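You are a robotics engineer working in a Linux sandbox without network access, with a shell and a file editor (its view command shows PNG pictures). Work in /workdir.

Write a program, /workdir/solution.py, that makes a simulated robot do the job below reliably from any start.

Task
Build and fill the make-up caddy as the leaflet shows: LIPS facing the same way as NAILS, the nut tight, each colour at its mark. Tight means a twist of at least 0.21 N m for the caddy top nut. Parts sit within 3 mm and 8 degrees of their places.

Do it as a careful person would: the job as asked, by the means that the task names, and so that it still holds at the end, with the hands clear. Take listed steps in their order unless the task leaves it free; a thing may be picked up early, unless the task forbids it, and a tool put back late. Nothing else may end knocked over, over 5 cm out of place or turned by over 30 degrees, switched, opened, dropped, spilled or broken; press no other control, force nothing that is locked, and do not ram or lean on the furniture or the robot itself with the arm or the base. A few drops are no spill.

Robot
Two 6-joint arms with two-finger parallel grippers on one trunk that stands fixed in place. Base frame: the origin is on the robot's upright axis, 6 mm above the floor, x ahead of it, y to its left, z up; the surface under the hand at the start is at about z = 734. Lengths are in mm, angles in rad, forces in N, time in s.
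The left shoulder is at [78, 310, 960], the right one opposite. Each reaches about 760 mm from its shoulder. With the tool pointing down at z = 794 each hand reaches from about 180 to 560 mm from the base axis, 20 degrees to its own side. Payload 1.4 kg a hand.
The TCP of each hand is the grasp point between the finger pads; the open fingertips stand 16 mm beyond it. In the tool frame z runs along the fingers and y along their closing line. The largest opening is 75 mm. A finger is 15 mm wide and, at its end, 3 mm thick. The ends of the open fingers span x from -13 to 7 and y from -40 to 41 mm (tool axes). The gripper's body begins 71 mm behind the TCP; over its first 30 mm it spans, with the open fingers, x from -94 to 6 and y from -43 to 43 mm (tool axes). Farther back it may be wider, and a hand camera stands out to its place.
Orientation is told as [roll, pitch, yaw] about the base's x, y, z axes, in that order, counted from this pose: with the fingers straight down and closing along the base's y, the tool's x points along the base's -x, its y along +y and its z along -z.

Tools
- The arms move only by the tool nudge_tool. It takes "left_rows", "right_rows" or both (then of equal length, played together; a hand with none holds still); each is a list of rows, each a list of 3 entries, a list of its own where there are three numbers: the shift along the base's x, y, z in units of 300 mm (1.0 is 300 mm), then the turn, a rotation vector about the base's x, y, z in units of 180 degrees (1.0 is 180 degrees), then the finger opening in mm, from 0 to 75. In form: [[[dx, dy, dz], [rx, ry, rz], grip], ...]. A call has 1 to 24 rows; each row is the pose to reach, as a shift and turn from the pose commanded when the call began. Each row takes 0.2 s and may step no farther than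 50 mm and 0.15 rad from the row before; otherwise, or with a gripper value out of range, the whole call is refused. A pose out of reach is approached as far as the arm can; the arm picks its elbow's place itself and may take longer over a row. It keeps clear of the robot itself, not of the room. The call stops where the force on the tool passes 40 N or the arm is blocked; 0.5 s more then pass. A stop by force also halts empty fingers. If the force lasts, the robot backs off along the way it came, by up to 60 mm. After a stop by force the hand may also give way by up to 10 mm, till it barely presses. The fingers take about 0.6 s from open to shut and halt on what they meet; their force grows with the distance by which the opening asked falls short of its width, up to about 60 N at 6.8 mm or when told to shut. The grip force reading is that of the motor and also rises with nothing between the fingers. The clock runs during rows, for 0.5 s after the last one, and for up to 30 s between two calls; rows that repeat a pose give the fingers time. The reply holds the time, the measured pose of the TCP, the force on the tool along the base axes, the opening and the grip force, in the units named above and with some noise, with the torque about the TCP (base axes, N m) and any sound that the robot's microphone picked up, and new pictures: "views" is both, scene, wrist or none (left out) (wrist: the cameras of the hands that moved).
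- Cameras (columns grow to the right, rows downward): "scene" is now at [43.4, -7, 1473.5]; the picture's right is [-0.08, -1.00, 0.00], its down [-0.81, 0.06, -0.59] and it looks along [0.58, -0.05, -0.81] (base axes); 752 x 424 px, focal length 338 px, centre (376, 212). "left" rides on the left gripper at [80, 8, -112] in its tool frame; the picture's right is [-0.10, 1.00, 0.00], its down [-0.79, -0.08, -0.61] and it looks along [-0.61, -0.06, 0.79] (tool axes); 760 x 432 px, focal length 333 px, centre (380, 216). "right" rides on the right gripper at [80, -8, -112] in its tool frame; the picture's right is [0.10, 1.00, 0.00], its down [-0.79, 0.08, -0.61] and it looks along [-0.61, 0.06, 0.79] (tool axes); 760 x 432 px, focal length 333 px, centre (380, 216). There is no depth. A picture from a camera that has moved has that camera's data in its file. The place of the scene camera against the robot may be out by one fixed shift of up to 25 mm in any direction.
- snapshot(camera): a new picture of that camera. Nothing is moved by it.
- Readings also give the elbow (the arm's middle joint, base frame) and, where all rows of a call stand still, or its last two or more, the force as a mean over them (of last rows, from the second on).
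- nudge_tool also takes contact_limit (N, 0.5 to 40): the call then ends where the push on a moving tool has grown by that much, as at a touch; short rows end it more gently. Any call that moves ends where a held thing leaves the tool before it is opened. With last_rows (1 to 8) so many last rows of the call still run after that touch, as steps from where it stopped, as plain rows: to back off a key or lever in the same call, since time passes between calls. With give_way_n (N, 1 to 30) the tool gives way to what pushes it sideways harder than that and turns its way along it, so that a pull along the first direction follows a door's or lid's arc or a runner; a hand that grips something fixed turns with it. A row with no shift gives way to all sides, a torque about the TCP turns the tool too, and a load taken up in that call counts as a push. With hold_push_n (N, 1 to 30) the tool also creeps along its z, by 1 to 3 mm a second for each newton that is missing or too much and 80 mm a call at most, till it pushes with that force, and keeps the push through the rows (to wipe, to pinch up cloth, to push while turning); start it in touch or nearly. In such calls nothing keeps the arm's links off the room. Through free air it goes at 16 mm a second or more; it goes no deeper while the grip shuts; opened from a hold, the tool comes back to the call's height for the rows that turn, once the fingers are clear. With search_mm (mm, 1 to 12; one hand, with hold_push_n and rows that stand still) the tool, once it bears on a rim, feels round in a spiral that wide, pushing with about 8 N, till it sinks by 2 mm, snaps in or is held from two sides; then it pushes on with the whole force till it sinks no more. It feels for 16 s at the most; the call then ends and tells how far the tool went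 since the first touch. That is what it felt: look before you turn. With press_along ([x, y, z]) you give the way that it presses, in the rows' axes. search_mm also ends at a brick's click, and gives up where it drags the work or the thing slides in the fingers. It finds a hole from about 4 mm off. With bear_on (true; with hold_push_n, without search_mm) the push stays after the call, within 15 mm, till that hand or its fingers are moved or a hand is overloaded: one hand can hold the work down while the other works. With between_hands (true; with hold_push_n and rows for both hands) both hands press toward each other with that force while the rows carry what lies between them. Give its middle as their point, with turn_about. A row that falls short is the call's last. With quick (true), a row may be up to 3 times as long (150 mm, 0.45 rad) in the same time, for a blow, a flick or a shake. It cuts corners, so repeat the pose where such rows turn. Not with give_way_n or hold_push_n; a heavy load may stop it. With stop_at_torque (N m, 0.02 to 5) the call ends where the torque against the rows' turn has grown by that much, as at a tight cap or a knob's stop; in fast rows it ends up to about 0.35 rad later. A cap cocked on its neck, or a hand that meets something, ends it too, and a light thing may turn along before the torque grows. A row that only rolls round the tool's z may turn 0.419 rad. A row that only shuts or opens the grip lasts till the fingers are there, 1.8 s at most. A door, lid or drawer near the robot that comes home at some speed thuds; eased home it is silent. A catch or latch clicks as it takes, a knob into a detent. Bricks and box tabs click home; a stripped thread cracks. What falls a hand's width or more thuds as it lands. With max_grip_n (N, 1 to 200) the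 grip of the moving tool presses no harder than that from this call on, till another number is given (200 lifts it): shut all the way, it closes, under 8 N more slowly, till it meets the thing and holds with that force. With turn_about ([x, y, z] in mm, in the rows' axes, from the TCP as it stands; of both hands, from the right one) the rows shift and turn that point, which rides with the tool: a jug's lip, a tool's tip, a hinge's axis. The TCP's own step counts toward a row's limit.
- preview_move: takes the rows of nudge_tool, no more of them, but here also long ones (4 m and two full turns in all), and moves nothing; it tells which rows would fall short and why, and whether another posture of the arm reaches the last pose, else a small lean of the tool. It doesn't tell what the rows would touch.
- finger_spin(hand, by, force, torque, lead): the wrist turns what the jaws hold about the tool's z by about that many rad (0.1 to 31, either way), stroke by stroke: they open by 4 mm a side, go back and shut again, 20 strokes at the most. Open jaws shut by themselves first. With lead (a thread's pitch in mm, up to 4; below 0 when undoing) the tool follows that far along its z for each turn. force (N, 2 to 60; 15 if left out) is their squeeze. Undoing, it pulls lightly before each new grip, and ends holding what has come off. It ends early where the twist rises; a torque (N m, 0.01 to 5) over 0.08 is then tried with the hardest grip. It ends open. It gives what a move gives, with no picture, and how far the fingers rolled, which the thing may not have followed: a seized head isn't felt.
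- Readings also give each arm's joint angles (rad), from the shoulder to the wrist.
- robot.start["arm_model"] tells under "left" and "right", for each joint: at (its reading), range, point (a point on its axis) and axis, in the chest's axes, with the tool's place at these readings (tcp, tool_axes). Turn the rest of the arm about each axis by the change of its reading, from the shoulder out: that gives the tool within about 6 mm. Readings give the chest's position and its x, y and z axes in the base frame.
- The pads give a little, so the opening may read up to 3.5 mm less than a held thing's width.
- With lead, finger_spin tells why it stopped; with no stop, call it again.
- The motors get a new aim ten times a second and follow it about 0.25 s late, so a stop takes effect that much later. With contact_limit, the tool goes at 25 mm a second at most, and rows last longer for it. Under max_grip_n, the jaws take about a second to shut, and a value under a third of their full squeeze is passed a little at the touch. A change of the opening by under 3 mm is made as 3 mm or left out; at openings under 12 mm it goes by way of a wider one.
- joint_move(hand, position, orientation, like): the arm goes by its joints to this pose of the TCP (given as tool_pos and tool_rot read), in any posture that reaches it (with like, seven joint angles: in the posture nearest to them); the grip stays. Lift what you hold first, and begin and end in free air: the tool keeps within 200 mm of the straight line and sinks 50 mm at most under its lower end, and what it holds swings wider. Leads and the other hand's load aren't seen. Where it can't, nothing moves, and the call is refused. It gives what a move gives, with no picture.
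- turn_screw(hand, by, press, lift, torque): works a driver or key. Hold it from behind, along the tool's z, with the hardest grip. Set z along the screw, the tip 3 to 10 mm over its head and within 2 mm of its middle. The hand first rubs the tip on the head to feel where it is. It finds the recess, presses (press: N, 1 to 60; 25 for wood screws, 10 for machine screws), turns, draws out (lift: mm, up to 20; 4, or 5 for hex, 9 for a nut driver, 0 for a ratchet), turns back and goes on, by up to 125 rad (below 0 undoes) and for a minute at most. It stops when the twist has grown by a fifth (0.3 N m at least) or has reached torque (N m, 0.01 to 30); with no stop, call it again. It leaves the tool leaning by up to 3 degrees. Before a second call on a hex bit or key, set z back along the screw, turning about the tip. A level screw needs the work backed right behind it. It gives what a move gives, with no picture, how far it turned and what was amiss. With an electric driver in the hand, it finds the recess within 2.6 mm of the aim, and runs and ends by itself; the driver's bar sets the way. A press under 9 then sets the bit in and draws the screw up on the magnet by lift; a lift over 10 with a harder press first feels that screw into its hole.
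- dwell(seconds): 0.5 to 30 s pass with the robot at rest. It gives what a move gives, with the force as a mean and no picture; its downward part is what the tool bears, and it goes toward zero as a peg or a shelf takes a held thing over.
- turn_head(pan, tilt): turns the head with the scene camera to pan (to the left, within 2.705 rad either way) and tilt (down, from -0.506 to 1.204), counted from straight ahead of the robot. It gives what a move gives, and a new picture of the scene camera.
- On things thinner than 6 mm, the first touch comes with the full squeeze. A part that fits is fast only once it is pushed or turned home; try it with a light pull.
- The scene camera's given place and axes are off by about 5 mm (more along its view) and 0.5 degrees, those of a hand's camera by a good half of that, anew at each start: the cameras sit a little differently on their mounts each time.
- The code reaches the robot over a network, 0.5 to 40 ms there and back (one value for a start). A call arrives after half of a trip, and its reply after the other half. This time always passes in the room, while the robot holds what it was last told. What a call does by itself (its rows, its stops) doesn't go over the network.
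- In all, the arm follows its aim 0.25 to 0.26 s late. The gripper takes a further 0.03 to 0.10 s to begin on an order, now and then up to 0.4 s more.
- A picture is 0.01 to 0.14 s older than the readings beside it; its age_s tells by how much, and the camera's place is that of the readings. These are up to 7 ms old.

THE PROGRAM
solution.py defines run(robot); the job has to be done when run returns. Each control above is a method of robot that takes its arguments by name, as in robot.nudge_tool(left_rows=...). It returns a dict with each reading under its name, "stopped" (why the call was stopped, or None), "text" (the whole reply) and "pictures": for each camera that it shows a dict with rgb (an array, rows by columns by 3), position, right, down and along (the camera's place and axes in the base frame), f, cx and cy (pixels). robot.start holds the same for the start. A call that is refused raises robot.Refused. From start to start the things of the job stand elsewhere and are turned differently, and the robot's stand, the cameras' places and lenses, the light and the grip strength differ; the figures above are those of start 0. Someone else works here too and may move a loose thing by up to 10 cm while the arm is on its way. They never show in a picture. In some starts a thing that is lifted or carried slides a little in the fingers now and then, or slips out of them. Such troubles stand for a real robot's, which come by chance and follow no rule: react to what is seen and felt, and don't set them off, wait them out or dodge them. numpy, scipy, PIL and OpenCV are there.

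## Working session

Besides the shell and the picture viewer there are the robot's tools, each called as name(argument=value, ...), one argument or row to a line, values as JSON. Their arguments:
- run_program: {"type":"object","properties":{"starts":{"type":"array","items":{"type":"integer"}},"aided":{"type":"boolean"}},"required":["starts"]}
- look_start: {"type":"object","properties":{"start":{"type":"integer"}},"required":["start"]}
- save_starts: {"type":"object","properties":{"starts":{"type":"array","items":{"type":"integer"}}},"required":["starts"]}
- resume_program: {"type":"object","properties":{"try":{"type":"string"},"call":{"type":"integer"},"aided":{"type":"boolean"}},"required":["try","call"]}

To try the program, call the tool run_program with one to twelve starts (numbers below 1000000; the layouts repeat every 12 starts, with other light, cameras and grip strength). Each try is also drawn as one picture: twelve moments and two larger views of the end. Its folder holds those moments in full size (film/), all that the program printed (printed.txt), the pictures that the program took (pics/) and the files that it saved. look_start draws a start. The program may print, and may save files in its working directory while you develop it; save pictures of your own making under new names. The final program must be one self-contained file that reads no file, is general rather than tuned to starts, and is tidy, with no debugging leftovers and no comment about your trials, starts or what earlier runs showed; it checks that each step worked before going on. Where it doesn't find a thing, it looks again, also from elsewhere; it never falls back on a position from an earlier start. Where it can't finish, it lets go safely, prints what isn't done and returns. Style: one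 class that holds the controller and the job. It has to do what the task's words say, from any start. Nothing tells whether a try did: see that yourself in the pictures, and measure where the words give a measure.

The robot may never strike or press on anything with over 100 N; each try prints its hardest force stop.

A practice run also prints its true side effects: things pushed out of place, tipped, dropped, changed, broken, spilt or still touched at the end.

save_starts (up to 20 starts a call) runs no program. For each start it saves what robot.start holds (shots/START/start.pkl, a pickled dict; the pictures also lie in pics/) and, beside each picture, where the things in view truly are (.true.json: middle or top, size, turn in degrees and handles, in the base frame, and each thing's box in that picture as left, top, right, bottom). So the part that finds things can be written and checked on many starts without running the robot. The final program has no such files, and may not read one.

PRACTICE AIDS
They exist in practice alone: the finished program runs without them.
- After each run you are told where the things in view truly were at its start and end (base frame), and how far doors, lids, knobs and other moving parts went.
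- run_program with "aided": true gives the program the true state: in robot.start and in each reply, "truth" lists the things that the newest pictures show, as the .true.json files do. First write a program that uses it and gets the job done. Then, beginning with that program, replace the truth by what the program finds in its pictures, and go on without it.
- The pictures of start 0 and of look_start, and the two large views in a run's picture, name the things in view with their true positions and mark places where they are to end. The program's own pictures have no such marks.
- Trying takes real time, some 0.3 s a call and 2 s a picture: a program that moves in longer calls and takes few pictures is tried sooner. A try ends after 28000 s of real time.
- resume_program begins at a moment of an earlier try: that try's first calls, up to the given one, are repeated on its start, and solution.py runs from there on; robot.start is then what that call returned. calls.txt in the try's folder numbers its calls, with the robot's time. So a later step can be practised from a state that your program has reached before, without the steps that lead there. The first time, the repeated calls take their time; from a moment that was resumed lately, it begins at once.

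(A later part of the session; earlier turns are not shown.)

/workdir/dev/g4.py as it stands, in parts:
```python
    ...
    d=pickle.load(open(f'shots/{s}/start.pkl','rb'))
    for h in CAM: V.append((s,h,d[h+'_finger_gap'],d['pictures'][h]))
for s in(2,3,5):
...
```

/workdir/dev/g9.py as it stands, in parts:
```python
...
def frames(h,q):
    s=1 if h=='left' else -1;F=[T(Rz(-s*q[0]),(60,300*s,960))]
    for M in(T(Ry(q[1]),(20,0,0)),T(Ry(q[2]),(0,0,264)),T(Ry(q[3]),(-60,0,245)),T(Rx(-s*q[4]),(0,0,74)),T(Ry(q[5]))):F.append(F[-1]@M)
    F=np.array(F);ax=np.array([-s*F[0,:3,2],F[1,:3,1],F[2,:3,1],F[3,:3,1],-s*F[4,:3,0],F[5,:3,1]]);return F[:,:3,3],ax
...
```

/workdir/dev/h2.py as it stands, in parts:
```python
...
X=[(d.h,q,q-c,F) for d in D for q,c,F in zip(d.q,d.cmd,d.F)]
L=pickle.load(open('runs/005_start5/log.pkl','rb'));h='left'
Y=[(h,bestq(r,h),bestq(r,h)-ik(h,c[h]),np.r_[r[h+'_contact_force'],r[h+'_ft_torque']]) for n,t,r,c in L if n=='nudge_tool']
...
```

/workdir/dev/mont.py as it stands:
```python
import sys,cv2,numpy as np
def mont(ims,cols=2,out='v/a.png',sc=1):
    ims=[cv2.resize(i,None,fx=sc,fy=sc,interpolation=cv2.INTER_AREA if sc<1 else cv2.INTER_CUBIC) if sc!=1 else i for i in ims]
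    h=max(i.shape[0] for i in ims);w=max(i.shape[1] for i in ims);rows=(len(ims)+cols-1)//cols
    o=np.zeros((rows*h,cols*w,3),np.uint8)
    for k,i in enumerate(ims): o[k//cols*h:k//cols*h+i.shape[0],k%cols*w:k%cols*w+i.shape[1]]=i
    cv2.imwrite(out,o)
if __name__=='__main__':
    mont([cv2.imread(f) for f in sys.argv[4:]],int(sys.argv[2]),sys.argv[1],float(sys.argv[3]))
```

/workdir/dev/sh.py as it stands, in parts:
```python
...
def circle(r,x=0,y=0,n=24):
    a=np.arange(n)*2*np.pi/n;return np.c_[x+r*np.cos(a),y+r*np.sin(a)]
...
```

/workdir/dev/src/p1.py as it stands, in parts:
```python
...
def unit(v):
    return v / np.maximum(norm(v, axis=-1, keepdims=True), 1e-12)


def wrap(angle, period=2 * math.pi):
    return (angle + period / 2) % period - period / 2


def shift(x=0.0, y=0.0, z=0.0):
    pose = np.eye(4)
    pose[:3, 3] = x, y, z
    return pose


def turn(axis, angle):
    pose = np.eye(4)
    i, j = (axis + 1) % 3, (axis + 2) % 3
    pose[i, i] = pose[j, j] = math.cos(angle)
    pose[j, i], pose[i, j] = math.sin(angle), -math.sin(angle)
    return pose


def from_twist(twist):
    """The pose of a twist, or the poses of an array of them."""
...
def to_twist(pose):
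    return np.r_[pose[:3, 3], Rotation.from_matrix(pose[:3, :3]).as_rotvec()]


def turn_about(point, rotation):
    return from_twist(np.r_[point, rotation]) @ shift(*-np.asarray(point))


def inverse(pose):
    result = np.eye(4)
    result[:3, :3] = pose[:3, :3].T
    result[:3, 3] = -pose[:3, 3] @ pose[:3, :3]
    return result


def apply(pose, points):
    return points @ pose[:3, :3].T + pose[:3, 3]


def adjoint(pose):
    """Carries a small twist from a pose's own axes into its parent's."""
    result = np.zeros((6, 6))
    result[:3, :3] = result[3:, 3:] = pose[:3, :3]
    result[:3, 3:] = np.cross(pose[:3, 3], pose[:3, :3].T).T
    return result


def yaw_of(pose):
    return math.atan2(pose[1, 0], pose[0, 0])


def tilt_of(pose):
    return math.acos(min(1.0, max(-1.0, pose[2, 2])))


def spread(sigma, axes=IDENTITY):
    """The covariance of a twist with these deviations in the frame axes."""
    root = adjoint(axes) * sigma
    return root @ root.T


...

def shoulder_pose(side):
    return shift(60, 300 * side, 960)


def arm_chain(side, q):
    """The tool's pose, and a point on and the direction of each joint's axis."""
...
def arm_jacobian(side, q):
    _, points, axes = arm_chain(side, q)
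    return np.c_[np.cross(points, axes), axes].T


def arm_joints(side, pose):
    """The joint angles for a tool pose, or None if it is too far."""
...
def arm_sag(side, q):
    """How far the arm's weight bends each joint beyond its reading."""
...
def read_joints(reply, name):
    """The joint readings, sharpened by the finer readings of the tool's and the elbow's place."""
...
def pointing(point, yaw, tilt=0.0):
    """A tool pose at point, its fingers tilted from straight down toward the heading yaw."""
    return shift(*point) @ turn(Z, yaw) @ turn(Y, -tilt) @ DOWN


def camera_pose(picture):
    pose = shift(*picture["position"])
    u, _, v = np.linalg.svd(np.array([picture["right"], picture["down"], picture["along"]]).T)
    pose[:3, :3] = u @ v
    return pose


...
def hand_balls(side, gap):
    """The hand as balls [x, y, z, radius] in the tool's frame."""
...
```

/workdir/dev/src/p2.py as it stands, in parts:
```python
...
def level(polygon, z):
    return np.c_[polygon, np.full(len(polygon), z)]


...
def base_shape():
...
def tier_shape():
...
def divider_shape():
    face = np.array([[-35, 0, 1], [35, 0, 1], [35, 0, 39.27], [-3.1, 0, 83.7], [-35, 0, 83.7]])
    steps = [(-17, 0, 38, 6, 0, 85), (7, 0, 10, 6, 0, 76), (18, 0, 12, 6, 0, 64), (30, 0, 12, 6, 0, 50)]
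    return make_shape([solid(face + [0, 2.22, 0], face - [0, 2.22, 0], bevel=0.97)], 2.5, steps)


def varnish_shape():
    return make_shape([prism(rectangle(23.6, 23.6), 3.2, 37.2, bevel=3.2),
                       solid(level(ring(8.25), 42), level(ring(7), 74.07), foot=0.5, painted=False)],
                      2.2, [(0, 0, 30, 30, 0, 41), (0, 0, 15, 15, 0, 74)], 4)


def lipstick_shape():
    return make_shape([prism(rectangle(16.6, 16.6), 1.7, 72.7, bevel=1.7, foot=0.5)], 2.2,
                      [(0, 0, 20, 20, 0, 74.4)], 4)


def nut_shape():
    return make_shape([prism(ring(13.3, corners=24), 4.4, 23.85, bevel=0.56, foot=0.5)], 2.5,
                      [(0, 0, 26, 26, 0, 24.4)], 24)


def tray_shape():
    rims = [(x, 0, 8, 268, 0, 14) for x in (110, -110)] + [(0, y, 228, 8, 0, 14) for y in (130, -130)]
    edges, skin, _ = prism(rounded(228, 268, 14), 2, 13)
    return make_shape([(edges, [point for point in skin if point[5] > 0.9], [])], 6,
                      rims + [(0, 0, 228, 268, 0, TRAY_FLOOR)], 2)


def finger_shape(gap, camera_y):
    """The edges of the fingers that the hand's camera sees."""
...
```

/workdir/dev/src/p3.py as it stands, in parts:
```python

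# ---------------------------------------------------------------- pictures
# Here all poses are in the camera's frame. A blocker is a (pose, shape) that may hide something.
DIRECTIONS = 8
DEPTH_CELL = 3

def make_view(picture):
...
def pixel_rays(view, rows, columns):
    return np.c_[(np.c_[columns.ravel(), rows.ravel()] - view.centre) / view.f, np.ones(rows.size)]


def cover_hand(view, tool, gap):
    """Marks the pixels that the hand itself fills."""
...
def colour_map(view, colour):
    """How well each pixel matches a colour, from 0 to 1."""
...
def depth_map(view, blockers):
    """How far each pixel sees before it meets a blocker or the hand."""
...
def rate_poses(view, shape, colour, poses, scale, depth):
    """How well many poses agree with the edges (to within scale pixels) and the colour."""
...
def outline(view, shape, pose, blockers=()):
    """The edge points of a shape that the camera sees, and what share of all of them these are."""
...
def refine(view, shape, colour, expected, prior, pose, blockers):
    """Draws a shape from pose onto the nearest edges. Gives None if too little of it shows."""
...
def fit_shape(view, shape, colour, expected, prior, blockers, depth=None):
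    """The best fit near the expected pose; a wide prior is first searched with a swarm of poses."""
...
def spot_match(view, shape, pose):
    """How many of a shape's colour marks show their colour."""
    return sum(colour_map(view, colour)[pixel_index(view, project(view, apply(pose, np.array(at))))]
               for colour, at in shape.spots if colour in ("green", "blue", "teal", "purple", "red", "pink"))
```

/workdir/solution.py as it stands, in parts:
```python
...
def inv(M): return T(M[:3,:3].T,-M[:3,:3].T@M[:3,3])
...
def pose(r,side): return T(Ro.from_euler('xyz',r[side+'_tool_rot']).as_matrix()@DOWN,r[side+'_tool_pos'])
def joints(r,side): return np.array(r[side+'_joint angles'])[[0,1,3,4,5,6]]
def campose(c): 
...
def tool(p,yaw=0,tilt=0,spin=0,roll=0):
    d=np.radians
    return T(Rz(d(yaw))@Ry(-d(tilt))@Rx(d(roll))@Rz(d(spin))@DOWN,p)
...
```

```bash
cd /workdir/dev/src && cat > p4.py <<'EOF'

# ---------------------------------------------------------------- room to move

ROBOT_BOXES = np.array([[-100, 0, 875, 275, 430, 35], [-100, 0, 1200, 220, 200, 350]], float)
TABLE_BOX = np.array([[500, 0, -500, 2000, 2000, 500]], float)


def gather_boxes(groups):
    """Joins groups (pose, boxes [centre, half size] in its frame) for box_distance."""
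    axes, centres, halves = [], [], []
    for pose, boxes in groups:
        axes += [pose[:3, :3]] * len(boxes)
        centres.append(boxes[:, :3] + pose[:3, 3] @ pose[:3, :3])
        halves.append(boxes[:, 3:])
    return np.array(axes), np.vstack(centres), np.vstack(halves)


def box_distance(boxes, pose, balls, enough=40.0):
    """The least distance between boxes and balls in the frame of pose; below 0 they overlap."""
    axes, centres, halves = boxes
    points = apply(pose, balls[:, :3])
    middle = points.mean(0)
    extent = (norm(points - middle, axis=1) + balls[:, 3]).max()
    near = (np.abs(middle @ axes - centres) - halves).max(1) < extent + enough
    if not near.any():
        return enough
    out = np.abs(axes[near].transpose(0, 2, 1) @ points.T - centres[near, :, None]) - halves[near, :, None]
    distance = norm(np.maximum(out, 0), axis=1) + np.minimum(out.max(1), 0) - balls[:, 3]
    return min(enough, float(distance.min()))


def shape_balls(shape):
    return np.c_[shape.coarse.points, shape.coarse.bevel]


class CaddyBuilder:
    """Holds what is known of the room and the robot, drives the arms and does the job."""

    def __init__(self, robot):
        self.robot = robot
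        self.frames, self.covariance = [], np.zeros((0, 0))
        self.table = self.add_frame("table", None, shift(z=738), [0, 0, 10, 0, 0, 0])
        self.scene = self.add_frame("scene", None, IDENTITY, np.zeros(6))
        self.arms = [self.add_arm(name) for name in SIDES]
        self.things = []
        self.base, = self.add_things("base", base_shape(), ["wood"])
        self.trays = self.add_things("tray", tray_shape(), ["tray"] * 2)
        self.dividers = self.add_things("divider", divider_shape(), ["wood"] * 4)
        self.tier, = self.add_things("tier", tier_shape(), ["wood"])
        self.nut, = self.add_things("nut", nut_shape(), ["brass"])
        self.lipsticks = self.add_things("lipstick", lipstick_shape(), LIPSTICK_POCKETS)
        self.varnishes = self.add_things("varnish", varnish_shape(), VARNISH_POCKETS)

    # ------------------------------------------------------------ the estimate

    def add_frame(self, name, parent, pose, sigma, **more):
        """A pose against a parent frame, whose error is a part of the filter's state."""
        count = len(self.covariance)
        self.covariance = block_diag(self.covariance, spread(sigma)) if count else spread(sigma)
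        self.frames.append(Record(index=slice(count, count + 6), name=name, parent=parent, pose=pose,
                                  arm=None, **more))
        return self.frames[-1]

    def add_arm(self, name):
        side, start = SIDES[name], self.robot.start
        q, count = read_joints(start, name), len(self.covariance)
        self.covariance = block_diag(self.covariance, spread(JOINT_ERROR))
        arm = Record(index=slice(count, count + 6), name=name, side=side, q=q, command=q, offsets=np.zeros(6),
                     droop=np.zeros(6), gap=start[name + "_finger_gap"], opening=75.0, held=None)
        arm.shoulder = self.add_frame("shoulder", None, shoulder_pose(side) @ turn(Y, -0.013),
                                      [9, 3, 2, 0.002, 0.006, 0.001])
        arm.tool = self.add_frame("tool", arm.shoulder, IDENTITY, np.zeros(6))
        arm.tool.arm = arm
        mount = inverse(shoulder_pose(side) @ arm_chain(side, q)[0]) @ camera_pose(start["pictures"][name])
        arm.camera = self.add_frame(name, arm.tool, mount, [2, 2, 3, 0.003, 0.003, 0.003])
        return arm

    def add_things(self, kind, shape, colours):
        things = [self.add_frame(f"{colour} {kind}" if len(set(colours)) > 1 else kind, self.table, IDENTITY,
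                                 np.zeros(6), kind=kind, shape=shape, colour=colour, found=False, fit=None)
                  for colour in colours]
        self.things += things
        return things

    def true_joints(self, arm):
        return arm.q + arm.offsets + arm_sag(arm.side, arm.q) + JOINT_PLAY * np.tanh((arm.q - arm.command) / 0.003)

    def pose(self, frame):
        """Where a frame is thought to be, in the robot's base frame."""
        if frame is None:
            return IDENTITY
        link = arm_chain(frame.arm.side, self.true_joints(frame.arm))[0] if frame.arm else IDENTITY
        return self.pose(frame.parent) @ link @ frame.pose

    def place_of(self, frame):
        return self.pose(frame)[:3, 3]

    def relative(self, origin, frame):
        return inverse(self.pose(origin)) @ self.pose(frame)

    def sensitivity(self, origin, frame):
        """How the state's errors move a frame against another, as a twist in its own axes."""
        slope = np.zeros((6, len(self.covariance)))
        for link, sign in ((frame, 1), (origin, -1)):
            while link is not None:
                slope[:, link.index] += sign * adjoint(self.pose(link))
                if link.arm:
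                    jacobian = arm_jacobian(link.arm.side, self.true_joints(link.arm))
                    slope[:, link.arm.index] += sign * adjoint(self.pose(link.parent)) @ jacobian
                link = link.parent
        return adjoint(inverse(self.pose(frame))) @ slope

    def put(self, frame, parent, pose, covariance):
        """Starts a frame's estimate afresh at a pose in the base frame."""
        frame.parent, frame.pose = parent, inverse(self.pose(parent)) @ pose
        self.forget(frame, covariance)

    def forget(self, part, covariance):
        self.covariance[part.index] = self.covariance[:, part.index] = 0
        self.loosen(part, covariance)

    def loosen(self, part, covariance):
        self.covariance[part.index, part.index] += covariance

    def read(self, reply):
        for arm in self.arms:
            if arm.name + "_joint angles" in reply:
                q = read_joints(reply, arm.name)
                travel = np.abs(q - arm.q).max()
                arm.q, arm.gap = q, reply[arm.name + "_finger_gap"]
                if travel > 0.004:
                    self.loosen(arm, travel * spread(JOINT_ERROR / 25))
                    self.loosen(arm.shoulder, travel * spread([0.3, 0.3, 0.3, 0, 0, 0]))
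                    arm.tool.pose = IDENTITY
                    self.forget(arm.tool, spread([0.35] * 3 + [0.0015] * 3))

    # ------------------------------------------------------------ looking

    def blockers(self, view, without):
        into = inverse(self.pose(view.camera))
        return [(into @ self.pose(thing), thing.shape) for thing in self.things
                if thing.found and thing is not without]

    def measure(self, view, frame, shape, colour, blockers, start=None):
        """Fits a frame's shape where it is expected, and corrects the estimate by a good fit."""
        slope = self.sensitivity(view.camera, frame)
        prior = slope @ self.covariance @ slope.T + spread([0.1] * 3 + [0.15 / shape.size] * 3, shift(*shape.centre))
        expected = self.relative(view.camera, frame)
        if start is None:
            fit = fit_shape(view, shape, colour, expected, prior, blockers)
        else:
            fit = refine(view, shape, colour, expected, prior, start, blockers)
        if fit and fit.quality > GOOD_FIT:
            stiffness = np.linalg.inv(prior)
            gain = self.covariance @ slope.T @ stiffness
            self.covariance -= gain @ (prior - np.linalg.inv(stiffness + fit.information)) @ gain.T
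            self.covariance = (self.covariance + self.covariance.T) / 2
            step = gain @ fit.twist
            for part in self.frames:
                part.pose = part.pose @ from_twist(step[part.index])
            for arm in self.arms:
                arm.offsets = arm.offsets + step[arm.index]
        return fit

    def sees(self, view, thing, start=None):
        """Measures a thing in a view and tells whether it is there."""
        thing.fit = self.measure(view, thing, thing.shape, thing.colour, self.blockers(view, thing), start)
        return bool(thing.fit and thing.fit.quality > GOOD_FIT)

    def picture(self, arm=None):
        camera = arm.camera if arm else self.scene
        picture = self.robot.snapshot(camera=camera.name)["pictures"][camera.name]
        view = make_view(picture)
        view.camera = camera
        if arm:
            cover_hand(view, inverse(camera.pose), arm.gap)
        return view

    def support(self, thing, points):
        """The height over the table of what a thing would rest on at these points."""
        height = np.zeros(len(points))
        floor = RAIL_TOP if thing is self.tier else TRAY_FLOOR
        for below, top in [(tray, floor) for tray in self.trays] + [(self.base, BASE_TOP)]:
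            if below.found and thing.kind not in ("base", "tray"):
                local = apply(inverse(self.pose(below)), points)
                height[(np.abs(local[:, :2]) < below.shape.boxes[:, 3:5].max(0)).all(1)] = top
        return height

    def candidates(self, view, thing, rest, near, radius, depth):
        """Poses of a thing, resting as in rest, that put its middle on a pixel of its colour."""
        shape, camera, table = thing.shape, self.pose(view.camera), self.place_of(self.table)[Z]
        rows, columns = np.nonzero(colour_map(view, thing.colour) > 0.6)
        rays = pixel_rays(view, rows, columns) @ camera[:3, :3].T
        centre = apply(rest, shape.centre)
        cell, places = shape.size / 16, []
        for height in {0.0, RAIL_TOP if thing is self.tier else TRAY_FLOOR, BASE_TOP}:
            distance = (table + height + centre[Z] - camera[Z, 3]) / np.minimum(rays[:, Z], -1e-3)
            points = camera[:3, 3] + rays * distance[:, None]
            points = points[(distance < depth[rows, columns]) & (norm(points[:, :2] - near[:2], axis=1) < radius)
                            & (self.support(thing, points) == height)]
            places.append(level(np.unique(np.rint(points[:, :2] / cell), axis=0) * cell, table + height))
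        period = 2 * math.pi / (shape.turns if rest[Z, Z] > 0.9 else 1)
        turns = [turn(Z, yaw) @ shift(*-centre[:2]) @ rest for yaw in np.arange(0, period - 0.01, 10 * DEG)]
        places = np.vstack(places)
        poses = np.tile(turns, (len(places), 1, 1))
        poses[:, :3, 3] += places.repeat(len(turns), 0)
        return poses

    def hunt(self, view, thing, near, radius, rests=(IDENTITY,)):
        """Searches a view for a thing within radius of near, and takes it into the estimate."""
        shape, camera = thing.shape, self.pose(view.camera)
        into, blockers = inverse(camera), self.blockers(view, thing)
        depth = depth_map(view, blockers)
        others = self.obstacles([thing] + (self.trays if thing.kind != "tray" else []), fences=False)
        rise, lean = {"tier": (10, 0.15), "base": (8, 0.015), "tray": (3, 0.015)}.get(thing.kind, (2, 0.025))
        scale = max(2.0, shape.size * view.f / norm(near - camera[:3, 3]) / 28)
        fits = []
        for rest in rests:
            poses = self.candidates(view, thing, rest, near, radius, depth)
            if len(poses):
                poses = poses[np.argsort(-rate_poses(view, shape, thing.colour, into @ poses, scale, depth))[:1500]]
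            for _ in range(5):
                if not len(poses):
                    break
                pose = poses[0]
                poses = poses[(norm(poses[:, :3, 3] - pose[:3, 3], axis=1) > shape.size / 8)
                              | (poses[:, :3, X] @ pose[:3, X] < 0.9)]
                axes = inverse(pose) @ shift(*apply(pose, shape.centre))
                prior = spread([shape.size / 25 + rise / 2] * 2 + [rise, lean, lean, 0.1], axes)
                fit = fit_shape(view, shape, thing.colour, into @ pose, prior, blockers, depth)
                if fit and fit.share > 0.3 and box_distance(others, camera @ fit.pose, shape_balls(shape)) > -3 * rise:
                    fits.append((fit.quality + 0.2 * fit.share, fit, pose, prior))
        if not fits:
            return False
        _, fit, pose, prior = max(fits, key=lambda entry: entry[0])
        thing.fit = fit
        if shape.spots:
            facing = max((turn(Z, 2 * math.pi * k / shape.turns) for k in range(shape.turns)),
                         key=lambda spin: spot_match(view, shape, fit.pose @ spin))
            pose = pose @ facing
            fit = refine(view, shape, thing.colour, into @ pose, prior, fit.pose @ facing, blockers)
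        if not fit or fit.quality < GOOD_FIT or (shape.spots and spot_match(view, shape, fit.pose) < 1):
            return False
        axes = inverse(pose) @ shift(*apply(pose, shape.centre))
        rise, lean = {"tier": (rise, lean), "tray": (6, 0.03)}.get(thing.kind, (0.4, 0.6 / shape.size))
        self.put(thing, self.table, pose, spread([60, 60, rise, lean, lean, 0.5], axes))
        thing.found = self.sees(view, thing, fit.pose)
        return thing.found

    def calibrate_camera(self, arm):
        """Finds the hand camera's true place on the hand from the outline of the fingers."""
        for gap in (75, 30, 52):
            self.grip(arm, gap)
            view = self.picture(arm)
            view.covered[3:-3, 3:-3] = 0
            self.measure(view, arm.tool, finger_shape(arm.gap, arm.camera.pose[Y, 3]), None, [])

    # ------------------------------------------------------------ moving

    def solve(self, arm, pose, margin=0.03):
        """The command that brings the tool truly to a pose, or None."""
        q = arm_joints(arm.side, inverse(arm.shoulder.pose) @ pose)
        if q is None:
            return None
        q = q - arm.offsets + arm.droop
        if (q < JOINT_RANGE[0] + margin).any() or (q > JOINT_RANGE[1] - margin).any():
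            return None
        return q - arm_sag(arm.side, q)

    def tool_at(self, arm, command):
        q = command - arm.droop
        return arm.shoulder.pose @ arm_chain(arm.side, q + arm.offsets + arm_sag(arm.side, q))[0]

    def leaned(self, arm, pose, pivot=None, margin=0.05):
        """The pose, tipped about pivot toward or away from the shoulder till it is in reach, or None."""
        pivot = pose[:3, 3] if pivot is None else pivot
        axis = unit(np.cross(pivot - arm.shoulder.pose[:3, 3], UP))
        for angle in sorted(np.arange(-30, 70, 2.5), key=abs):
            tipped = turn_about(pivot, axis * angle * DEG) @ pose
            if self.solve(arm, tipped, margin) is not None:
                return tipped
        return None

    def play(self, arm, commands, **options):
        """Plays one row for each joint command. Tells whether all of them ran."""
        for first in range(0, len(commands), 24):
            batch, start = commands[first:first + 24], arm_chain(arm.side, arm.command)[0]
            poses = [arm_chain(arm.side, q)[0] for q in batch]
            rows = [[((pose[:3, 3] - start[:3, 3]) / 300).tolist(),
                     (to_twist(pose @ inverse(start))[3:] / math.pi).tolist(), arm.opening] for pose in poses]
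            reply = self.robot.nudge_tool(**{arm.name + "_rows": rows}, **options)
            arm.command = batch[-1]
            self.read(reply)
            if reply["stopped"] or any("out of reach" in key for key in reply):
                arm.command = arm.q
                return False
        return True

    def ramp(self, arm, start, end, step):
        """Joint commands from start to end, at most step mm (or as many fifths of a degree) apart."""
        count = 1
        while True:
            commands = np.linspace(start, end, count + 1)
            poses = [arm_chain(arm.side, q)[0] for q in commands]
            twists = np.array([to_twist(inverse(a) @ b) for a, b in zip(poses, poses[1:])])
            worst = max(norm(twists[:, :3], axis=1).max(), 300 * norm(twists[:, 3:], axis=1).max()) / step
            if worst <= 1:
                return list(commands[1:])
            count = max(count + 1, int(count * worst))

    def grip(self, arm, opening):
        arm.opening = float(opening)
        self.play(arm, [arm.command] * 3)

    def obstacles(self, without=(), fences=True):
        """Boxes round all that is known. Fences stand for unknown things beside and behind the trays."""
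        groups = [(IDENTITY, ROBOT_BOXES), (self.pose(self.table), TABLE_BOX)]
        for thing in self.things:
            if thing.found and not thing.parent.arm and not any(thing is other for other in without):
                groups.append((self.pose(thing), thing.shape.boxes))
        return gather_boxes(groups)

    def load_balls(self, arm):
        balls = hand_balls(arm.side, round(max(arm.gap, arm.opening)))
        if arm.held:
            load = shape_balls(arm.held.shape)
            balls = np.vstack([balls, np.c_[apply(arm.held.pose, load[:, :3]), load[:, 3]]])
        return balls

    def travel(self, arm, pose, step=40.0):
        """Goes to a pose by the lowest way that keeps clear of everything."""
        boxes, balls = self.obstacles(), self.load_balls(arm)
        start, goal = self.tool_at(arm, arm.command), self.solve(arm, pose, 0.01)
        if goal is None:
            raise RuntimeError("a place is out of reach")
        ends = [(end[:3, 3], box_distance(boxes, end, balls) - 2) for end in (start, pose)]
        low, best = min(start[Z, 3], pose[Z, 3]), None
        for height in low + np.array([0, 40, 80, 120, 160, 210, 270]):
            vias = [self.leaned(arm, shift(z=height - end[Z, 3]) @ end) for end in (start, pose)
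                    if height > end[Z, 3] + 5]
            corners = [arm.command] + [self.solve(arm, via) for via in vias if via is not None] + [goal]
            lack = 0.0
            for a, b in zip(corners, corners[1:]):
                for q in self.ramp(arm, a, b, 20):
                    at = self.tool_at(arm, q)
                    wanted = min([25.0] + [room + 0.1 * norm(at[:2, 3] - place[:2]) for place, room in ends])
                    lack = max(lack, wanted - box_distance(boxes, at, balls))
            if best is None or lack < best[0] - 1:
                best = lack, corners
            if lack < 1:
                break
        commands = []
        for a, b in zip(best[1], best[1][1:]):
            commands += self.ramp(arm, a, b, step) + [b]
        return self.play(arm, commands)

    def heading(self, arm, point):
        x, y, _ = point - arm.shoulder.pose[:3, 3]
        return math.atan2(y, x)

    def park(self, arm):
        self.travel(arm, self.leaned(arm, pointing((150, 510 * arm.side, 1010), 65 * DEG * arm.side)))

    def look_at(self, arm, point, distance, yaw=0.0, tilt=0.0):
        """Points the hand at a point from a distance (yaw counts from the arm's heading) and takes a picture."""
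        pose = pointing(point, self.heading(arm, point) + yaw, tilt) @ shift(z=-distance)
        pose = self.leaned(arm, pose, point)
        if pose is not None and box_distance(self.obstacles(), pose, self.load_balls(arm)) > 25:
            self.travel(arm, pose)
        return self.picture(arm)

EOF
sed -i 's/^DEPTH_CELL = 3/DEPTH_CELL = 3\nGOOD_FIT = 0.5/' p3.py
cat > p5.py <<'EOF'
    # ------------------------------------------------------------ the job

    def survey(self):
        for arm in self.arms:
            self.park(arm)
        picture = self.robot.turn_head(pan=0.0, tilt=1.0)["pictures"]["scene"]
        self.put(self.scene, None, camera_pose(picture), spread([12, 12, 14, 0.01, 0.01, 0.01]))
        view = self.picture()
        for thing in [self.base] + self.trays:
            self.hunt(view, thing, np.array([500.0, 0, 740]), 700)
        self.trays.sort(key=lambda tray: -self.place_of(tray)[Y])
        loads = [self.dividers + [self.tier, self.nut], self.lipsticks + self.varnishes]
        for arm, tray, things in zip(self.arms, self.trays, loads):
            middle = self.place_of(self.base) + 20 * UP
            self.look_at(arm, middle, 260)
            self.calibrate_camera(arm)
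            self.grip(arm, 75)
            for yaw, tilt in ((0, 0), (60, 10), (-60, 10)):
                view = self.look_at(arm, middle, 200, yaw * DEG, tilt * DEG)
                self.sees(view, self.base)
            for ahead, distance, yaw, tilt in ((0, 200, 0, 0), (80, 180, 50, 0), (80, 180, -50, 0), (160, 160, 0, 0)):
                view = self.look_at(arm, self.place_of(tray) + [ahead, 0, 30], distance, yaw * DEG, tilt * DEG)
                for thing in [self.base] + things:
                    if thing.found:
                        self.sees(view, thing)
                for thing in things:
                    if not thing.found:
                        self.hunt(view, thing, self.place_of(tray), 260)
            self.park(arm)

    def run(self):
        self.survey()


def run(robot):
    CaddyBuilder(robot).run()
EOF
cat > wrap.py <<'EOF'


# ======== development wrapper
import pickle, time, traceback, copy
np.set_printoptions(precision=1, suppress=True, linewidth=200)
class Tap:
    def __init__(s, robot):
        s._r = robot; s.start = robot.start; s.Refused = robot.Refused; s.n = 0; s.log = []; s.t = 0; s.truth = robot.start.get('truth'); s.last = robot.start
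    def __getattr__(s, name):
        def f(**k):
            s.n += 1
            r = getattr(s._r, name)(**k); s.t = r.get('t', s.t)
            if r.get('pictures'): s.truth = r.get('truth'); s.pic = list(r['pictures'].values())[0]
            else: s.last = r
            s.log.append((s.n, name, k, {a: b for a, b in r.items() if a not in ('pictures',)}))
            odd = {a: b for a, b in r.items() if b and not (a.startswith(('left_', 'right_', 'chest', 'head')) or a in ('text', 't', 'pictures', 'truth'))}
            if odd: print(f'!! {s.n} {name}', str(odd)[:300])
            return r
        return f
class Dev(CaddyBuilder):
    def __init__(s, robot):
        s.events = []; super().__init__(Tap(robot)); s.t0 = time.process_time()
    def state(s):
        sh = {id(t.shape): t.kind for t in s.things}
        return copy.deepcopy({k: v for k, v in s.__dict__.items() if k not in ('robot', 'events')}, sh)
    def say(s, *a):
        print(f'[{s.robot.n} t{s.robot.t:.0f}]', *a)
    def picture(s, arm=None):
        v = super().picture(arm); v.n = s.robot.n
        s.events.append(('pic', v.n, v.camera.name, {k: x for k, x in s.robot.pic.items() if k != 'rgb'}, s.state(), s.robot.truth))
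        return v
    def measure(s, view, frame, shape, colour, blockers, start=None):
        e = s.relative(view.camera, frame); f = super().measure(view, frame, shape, colour, blockers, start)
        l = outline(view, shape, f.pose if f else e, blockers)
        s.events.append(('fit', view.n, frame.name, f and f.quality, l.pixels.astype(np.float32)))
        if f:
            d = to_twist(inverse(e @ shift(*shape.centre)) @ f.pose @ shift(*shape.centre))
            s.say(f'  . {view.camera.name[0]} {frame.name:16s} q{f.quality:.2f} e{f.edges:.2f} p{f.paint:.2f} sh{f.share:.2f} s{f.surprise:.1f} d{norm(d[:3]):.1f} r{norm(d[3:]) / DEG:.1f}', '' if f.quality > GOOD_FIT else 'BAD')
        return f
    def hunt(s, view, thing, *a, **k):
        thing.fit = None; r = super().hunt(view, thing, *a, **k); s.say('hunt', thing.name, r, thing.fit and round(thing.fit.quality, 2), s.show(thing) if r else ''); return r
    def show(s, t):
        P = s.pose(t); return f'{P[:3, 3]} yaw {yaw_of(P) / DEG:.1f} tilt {tilt_of(P) / DEG:.1f}'
def run(robot):
    d = Dev(robot)
    try: d.run()
    except Exception: print(traceback.format_exc())
    finally:
        d.events.append(('end', d.robot.n, d.state())); d.say('cpu', round(time.process_time() - d.t0))
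        pickle.dump((d.events, d.robot.log), open('log.pkl', 'wb'))
EOF
cd /workdir && cat > dev/b.sh <<'EOF'
#!/bin/bash
# b.sh [final]
cd /workdir; cat dev/src/p[0-9].py > dev/core.py; if [ "$1" = final ]; then cp dev/core.py solution.py; else cat dev/core.py dev/src/wrap.py $@ > solution.py; fi; python3 -m py_compile solution.py
EOF
chmod +x dev/b.sh; dev/b.sh; cat > dev/ov.py <<'EOF'
"""ov.py RUN cols scale n1 n2 ... : overlays of fits (green good, red bad); n may be n:x0,y0,x1,y1"""
import sys,glob,pickle,cv2,numpy as np;sys.path.insert(0,'dev')
from mont import mont
ims=[];C={}
for a in sys.argv[4:]:
    r=sys.argv[1]
    if '/' in a: r,a=a.split('/')
    run=glob.glob(f'runs/{r}' if '_' in r else f'runs/{r}_*')[0]
    if run not in C: C={run:pickle.load(open(run+'/log.pkl','rb'))[0]}
    n,*crop=a.split(':');n=int(n);im=cv2.imread(glob.glob(f'{run}/pics/{n:03d}_*.png')[0]);k=2;im=cv2.resize(im,None,fx=k,fy=k,interpolation=cv2.INTER_CUBIC)
    for e in C[run]:
        if e[0]=='fit' and e[1]==n:
            for p in e[4]: cv2.circle(im,tuple(int(x) for x in (p+.5)*k),1,(0,255,0) if e[3] and e[3]>.5 else (255,0,255),-1)
    if crop: x0,y0,x1,y1=[int(x)*k for x in crop[0].split(',')];im=im[y0:y1,x0:x1].copy()
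    cv2.putText(im,f'{run[5:]} {n}',(5,30),0,1,(0,0,255),2);ims.append(im)
mont(ims,int(sys.argv[2]),'v/a.png',float(sys.argv[3])/2)
EOF
```

```text
(no output)
```

run_program(
  starts=[0,1],
)

```text
start 0: the program ran to its end; ended at 82 s after 52 calls; force stops 0; side effects: none; picture: runs/008_start0/film.png
truly, at the start (base frame, mm): caddy base middle [544.0, -30.0, 796.0], turned -16.0 degrees; caddy divider middle [478.0, 287.0, 782.0], turned -93.0 degrees; caddy divider middle [513.0, 286.0, 782.0], turned -93.0 degrees; caddy divider middle [548.0, 284.0, 782.0], turned -93.0 degrees; caddy divider middle [583.0, 283.0, 782.0], turned -93.0 degrees; teal nail varnish middle [584.0, -369.0, 777.0], turned -83.0 degrees; yellow nail varnish middle [586.0, -269.0, 777.0], turned -103.0 degrees; blue nail varnish middle [633.0, -420.0, 777.0], turned -76.0 degrees; green nail varnish middle [635.0, -320.0, 777.0], turned -96.0 degrees; caddy top tier middle [720.0, 246.0, 761.0], turned 9.0 degrees; beige square lipstick middle [510.0, -342.0, 777.0], turned -91.0 degrees; pink square lipstick middle [448.0, -406.0, 777.0], turned -91.0 degrees; orange square lipstick middle [511.0, -277.0, 777.0], turned -91.0 degrees; red square lipstick middle [450.0, -341.0, 777.0], turned -91.0 degrees; purple square lipstick middle [508.0, -407.0, 777.0], turned -91.0 degrees; brown square lipstick middle [451.0, -276.0, 777.0], turned -91.0 degrees
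truly, at the end (base frame, mm): caddy base middle [544.0, -30.0, 796.0], turned -16.0 degrees; caddy divider middle [478.0, 287.0, 782.0], turned -93.0 degrees; caddy divider middle [513.0, 286.0, 782.0], turned -93.0 degrees; caddy divider middle [548.0, 284.0, 782.0], turned -93.0 degrees; caddy divider middle [583.0, 283.0, 782.0], turned -93.0 degrees; teal nail varnish middle [584.0, -369.0, 777.0], turned -83.0 degrees; yellow nail varnish middle [586.0, -269.0, 777.0], turned -103.0 degrees; blue nail varnish middle [633.0, -420.0, 777.0], turned -76.0 degrees; green nail varnish middle [635.0, -320.0, 777.0], turned -96.0 degrees; caddy top tier middle [720.0, 246.0, 761.0], turned 9.0 degrees; beige square lipstick middle [510.0, -342.0, 777.0], turned -91.0 degrees; pink square lipstick middle [448.0, -406.0, 777.0], turned -91.0 degrees; orange square lipstick middle [511.0, -277.0, 777.0], turned -91.0 degrees; red square lipstick middle [450.0, -341.0, 777.0], turned -91.0 degrees; purple square lipstick middle [508.0, -407.0, 777.0], turned -91.0 degrees; brown square lipstick middle [451.0, -276.0, 777.0], turned -91.0 degrees
ange lipstick False 0.42 
[45 t68] hunt pink lipstick False None 
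[45 t68]   . r beige lipstick   q0.75 e0.75 p0.97 sh0.78 s0.5 d2.8 r11.9 
[45 t68] hunt beige lipstick True 0.75 [ 479.8 -343.8  743. ] yaw -1.9 tilt 0.1
[45 t68]   . r green varnish    q0.89 e0.89 p0.71 sh1.00 s0.6 d2.2 r3.6 
[45 t68] hunt green varnish True 0.89 [ 625.2 -322.1  742.9] yaw 83.6 tilt 0.2
[45 t68]   . r blue varnish     q0.91 e0.91 p0.87 sh0.67 s0.5 d1.4 r3.3 
[45 t68] hunt blue varnish True 0.91 [ 623.1 -422.2  742.9] yaw 13.3 tilt 0.1
[45 t68] hunt yellow varnish False 0.34 
[45 t68]   . r teal varnish     q0.87 e0.87 p0.76 sh1.00 s0.5 d3.5 r6.5 
[45 t68] hunt teal varnish True 0.87 [ 574.2 -370.5  743. ] yaw 6.5 tilt 0.2
!! 46 nudge_tool {"right joints allow a turn about the tool's z of": [2.967, -1.222]}
[47 t71]   . r base             q0.91 e0.93 p0.93 sh0.70 s2.2 d1.6 r0.2 
[47 t71]   . r brown lipstick   q-0.40 e0.30 p0.01 sh1.00 s1.6 d0.8 r0.2 BAD
[47 t71]   . r green varnish    q0.76 e0.82 p0.64 sh1.00 s1.2 d0.6 r0.3 
[47 t71]   . r blue varnish     q0.83 e0.84 p0.89 sh0.66 s1.1 d0.5 r0.3 
[47 t71]   . r teal varnish     q0.80 e0.81 p0.90 sh0.88 s1.5 d0.6 r0.3 
[47 t71] hunt red lipstick False 0.24 
[47 t71]   . r orange lipstick  q0.91 e0.92 p0.97 sh0.65 s1.3 d1.2 r2.1 
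[47 t71] hunt orange lipstick True 0.91 [ 501.  -278.9  743.5] yaw -2.0 tilt 0.5
[47 t71] hunt pink lipstick False None 
[47 t71]   . r yellow varnish   q0.72 e0.88 p0.54 sh0.92 s1.3 d10.9 r14.6 
[47 t71] hunt yellow varnish True 0.72 [ 577.  -270.2  743.5] yaw -14.5 tilt 0.5
!! 48 nudge_tool {"right joints allow a turn about the tool's z of": [1.222, -2.967]}
[49 t76]   . r purple lipstick  q0.83 e0.86 p0.99 sh1.00 s2.8 d1.8 r0.6 
[49 t76]   . r green varnish    q0.79 e0.80 p0.83 sh1.00 s1.3 d0.6 r0.3 
[49 t76]   . r blue varnish     q0.87 e0.88 p0.95 sh1.00 s1.5 d0.3 r0.2 
[49 t76]   . r teal varnish     q0.85 e0.86 p0.95 sh1.00 s1.9 d0.4 r0.3 
[49 t76] hunt red lipstick False None 
[49 t76]   . r pink lipstick    q0.98 e0.99 p0.99 sh0.51 s0.5 d3.9 r8.6 
[49 t76] hunt pink lipstick True 0.98 [ 439.7 -405.4  743.3] yaw 88.6 tilt 0.1
!! 50 nudge_tool {"right joints allow a turn about the tool's z of": [2.094, -2.094]}
[51 t78]   . r green varnish    q0.81 e0.83 p0.70 sh0.61 s1.8 d1.4 r0.1 
[51 t78]   . r blue varnish     q0.56 e0.81 p0.47 sh0.51 s2.5 d1.2 r0.2 
[51 t78] hunt red lipstick False None 
!! 52 nudge_tool {"right joints allow a turn about the tool's z of": [2.094, -2.094]}
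[52 t82] cpu 10

start 1: the program ran to its end; ended at 79 s after 51 calls; force stops 0; side effects: airer was pushed out of place; airer is still touched; picture: runs/008_start1/film.png
truly, at the start (base frame, mm): caddy base middle [490.0, -249.0, 799.0], turned -79.0 degrees; caddy divider middle [450.0, 95.0, 785.0], turned -101.0 degrees; caddy divider middle [484.0, 88.0, 785.0], turned -101.0 degrees; caddy divider middle [519.0, 81.0, 785.0], turned -101.0 degrees; caddy divider middle [553.0, 75.0, 785.0], turned -101.0 degrees; teal nail varnish middle [446.0, -558.0, 780.0], turned -100.0 degrees; yellow nail varnish middle [478.0, -463.0, 780.0], turned -120.0 degrees; blue nail varnish middle [478.0, -621.0, 780.0], turned -93.0 degrees; green nail varnish middle [510.0, -527.0, 780.0], turned -113.0 degrees; caddy top tier middle [667.0, 134.0, 763.0], turned 110.0 degrees; beige square lipstick middle [383.0, -511.0, 780.0], turned -108.0 degrees; pink square lipstick middle [306.0, -553.0, 780.0], turned -108.0 degrees; orange square lipstick middle [404.0, -449.0, 780.0], turned -108.0 degrees; red square lipstick middle [326.0, -492.0, 780.0], turned -108.0 degrees; purple square lipstick middle [363.0, -572.0, 780.0], turned -108.0 degrees; brown square lipstick middle [347.0, -430.0, 780.0], turned -108.0 degrees
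truly, at the end (base frame, mm): caddy base middle [490.0, -249.0, 799.0], turned -79.0 degrees; caddy divider middle [450.0, 95.0, 785.0], turned -101.0 degrees; caddy divider middle [484.0, 88.0, 785.0], turned -101.0 degrees; caddy divider middle [519.0, 81.0, 785.0], turned -101.0 degrees; caddy divider middle [553.0, 75.0, 785.0], turned -101.0 degrees; teal nail varnish middle [446.0, -558.0, 780.0], turned -100.0 degrees; yellow nail varnish middle [478.0, -463.0, 780.0], turned -120.0 degrees; blue nail varnish middle [478.0, -621.0, 780.0], turned -93.0 degrees; green nail varnish middle [510.0, -527.0, 780.0], turned -113.0 degrees; caddy top tier middle [667.0, 134.0, 763.0], turned 110.0 degrees; beige square lipstick middle [383.0, -511.0, 780.0], turned -108.0 degrees; pink square lipstick middle [306.0, -553.0, 780.0], turned -108.0 degrees; orange square lipstick middle [404.0, -449.0, 780.0], turned -108.0 degrees; red square lipstick middle [326.0, -492.0, 780.0], turned -108.0 degrees; purple square lipstick middle [363.0, -572.0, 780.0], turned -108.0 degrees; brown square lipstick middle [347.0, -430.0, 780.0], turned -108.0 degrees
44.8] yaw -2.9 tilt 0.3
[44 t65]   . r yellow varnish   q0.60 e0.73 p0.58 sh1.00 s0.9 d2.8 r10.8 
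[44 t65] hunt yellow varnish True 0.6 [ 476.7 -460.8  745.1] yaw 59.2 tilt 0.3
[44 t65]   . r teal varnish     q0.77 e0.77 p0.84 sh1.00 s0.7 d4.1 r1.1 
[44 t65] hunt teal varnish True 0.77 [ 446.3 -556.8  745. ] yaw 78.9 tilt 0.2
!! 45 nudge_tool {"right joints allow a turn about the tool's z of": [2.967, -1.222], 'stops so far': 1}
[46 t69]   . r base             q0.89 e0.92 p0.92 sh0.86 s2.7 d1.4 r0.3 
[46 t69]   . r orange lipstick  q0.70 e0.72 p0.99 sh1.00 s2.2 d0.5 r0.5 
[46 t69]   . r beige lipstick   q0.54 e0.55 p0.75 sh1.00 s1.2 d0.8 r0.2 
[46 t69]   . r green varnish    q0.80 e0.82 p0.74 sh0.80 s2.1 d0.5 r1.1 
[46 t69]   . r blue varnish     q0.57 e0.68 p0.59 sh1.00 s0.9 d0.5 r0.4 
[46 t69]   . r yellow varnish   q0.71 e0.82 p0.60 sh1.00 s1.1 d0.3 r0.3 
[46 t69]   . r teal varnish     q0.79 e0.81 p0.69 sh1.00 s2.1 d0.4 r1.0 
[46 t69]   . r brown lipstick   q0.87 e0.88 p0.94 sh0.58 s1.9 d4.8 r3.9 
[46 t69] hunt brown lipstick True 0.87 [ 343.2 -429.4  745. ] yaw 73.9 tilt 0.8
[46 t69] hunt red lipstick False 0.05 
!! 47 nudge_tool {"right joints allow a turn about the tool's z of": [1.222, -2.967], 'stops so far': 1}
[48 t73]   . r purple lipstick  q0.81 e0.84 p0.99 sh1.00 s2.7 d0.7 r1.3 
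[48 t73]   . r pink lipstick    q0.86 e0.89 p0.99 sh1.00 s2.9 d1.7 r0.8 
[48 t73]   . r beige lipstick   q0.53 e0.55 p0.69 sh0.57 s1.6 d0.1 r0.8 
[48 t73]   . r green varnish    q0.70 e0.73 p0.88 sh1.00 s2.5 d0.5 r1.0 
[48 t73]   . r blue varnish     q0.76 e0.76 p0.73 sh0.93 s1.4 d0.3 r0.2 
[48 t73]   . r yellow varnish   q0.52 e0.73 p0.51 sh0.32 s2.1 d0.6 r0.1 
[48 t73]   . r teal varnish     q0.74 e0.75 p0.95 sh1.00 s1.4 d0.3 r0.2 
[48 t73] hunt red lipstick False 0.17 
!! 49 nudge_tool {"right joints allow a turn about the tool's z of": [2.094, -2.094], 'stops so far': 1}
[50 t76]   . r base             q0.98 e0.99 p0.89 sh0.09 s0.9 d0.6 r0.1 
[50 t76]   . r beige lipstick   q0.49 e0.50 p0.70 sh1.00 s0.6 d0.3 r0.1 BAD
[50 t76]   . r green varnish    q0.83 e0.83 p0.84 sh1.00 s1.0 d0.3 r0.4 
[50 t76]   . r blue varnish     q0.44 e0.65 p0.49 sh1.00 s0.8 d0.2 r0.2 BAD
[50 t76]   . r yellow varnish   q0.57 e0.68 p0.60 sh0.12 s1.5 d0.2 r0.1 
[50 t76]   . r teal varnish     q0.57 e0.75 p0.53 sh0.32 s0.7 d0.1 r0.2 
[50 t76] hunt red lipstick False None 
!! 51 nudge_tool {"right joints allow a turn about the tool's z of": [2.094, -2.094], 'stops so far': 1}
[51 t79] cpu 10
```

```bash
cd /workdir && grep -n '!!' runs/008_start1/printed.txt | grep -v "of\": \[[-0-9., ]*\]\(, 'stops so far': 1\)\?}$" | head -5; ls runs/008_start1/film; python3 - <<'EOF'
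import pickle
for s in range(12):
    d=pickle.load(open(f'shots/{s}/start.pkl','rb'));print(s,d['left_tool_pos'],d['left_tool_rot'][2],d['left_elbow'],d['right_tool_pos'],d['right_tool_rot'][2])
EOF
```

```text
9:!! 5 nudge_tool {'stopped': 'stopped in row 4 (left hand): the arm was blocked; the commanded pose is now the measured one', "left joints allow a turn about the tool's z of": [2.094, -2.094], 'stops so far': 1, 'stopped in row 4 (left hand)': 'the arm was blocked; the commanded pose is now the measured one'}
00_0s.png
01_5s.png
02_7s.png
03_12s.png
04_20s.png
05_28s.png
06_41s.png
07_49s.png
08_54s.png
09_62s.png
10_76s.png
11_79s.png
0 [277.5, 445.1, 1008.7] 0.007 [103.2, 324.0, 1222.0] [248.6, -482.8, 1024.9] -0.004
1 [312.3, 363.2, 959.9] 0.007 [114.2, 310.8, 1222.1] [286.1, -271.3, 961.1] 0.002
2 [306.3, 128.4, 1005.0] -0.004 [133.1, 257.0, 1216.0] [273.6, -449.5, 969.7] -0.009
3 [310.9, 128.3, 970.6] -0.002 [134.0, 257.1, 1216.2] [250.2, -484.0, 968.2] -0.007
4 [320.7, 90.6, 955.9] -0.005 [154.9, 236.3, 1207.0] [255.0, -476.4, 1002.7] -0.007
5 [299.1, 147.6, 1007.1] -0.002 [121.8, 267.1, 1218.9] [274.7, -442.0, 997.7] -0.004
6 [273.7, 449.8, 956.4] 0.003 [101.9, 324.0, 1223.0] [251.8, -474.9, 988.7] -0.005
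7 [305.3, 138.4, 1012.0] -0.004 [125.0, 264.1, 1218.1] [256.4, -472.8, 972.3] -0.003
8 [286.6, 424.6, 1001.8] 0.007 [102.9, 318.9, 1223.2] [231.4, -495.6, 962.4] -0.004
9 [307.5, 134.2, 955.4] -0.002 [131.1, 258.9, 1217.0] [245.1, -477.8, 1021.6] -0.005
10 [296.2, 403.9, 963.5] 0.004 [107.1, 317.0, 1222.0] [214.9, -513.3, 964.3] -0.004
11 [304.3, 140.3, 973.2] 0.002 [125.1, 264.2, 1218.1] [273.6, -443.7, 1000.2] -0.002
```

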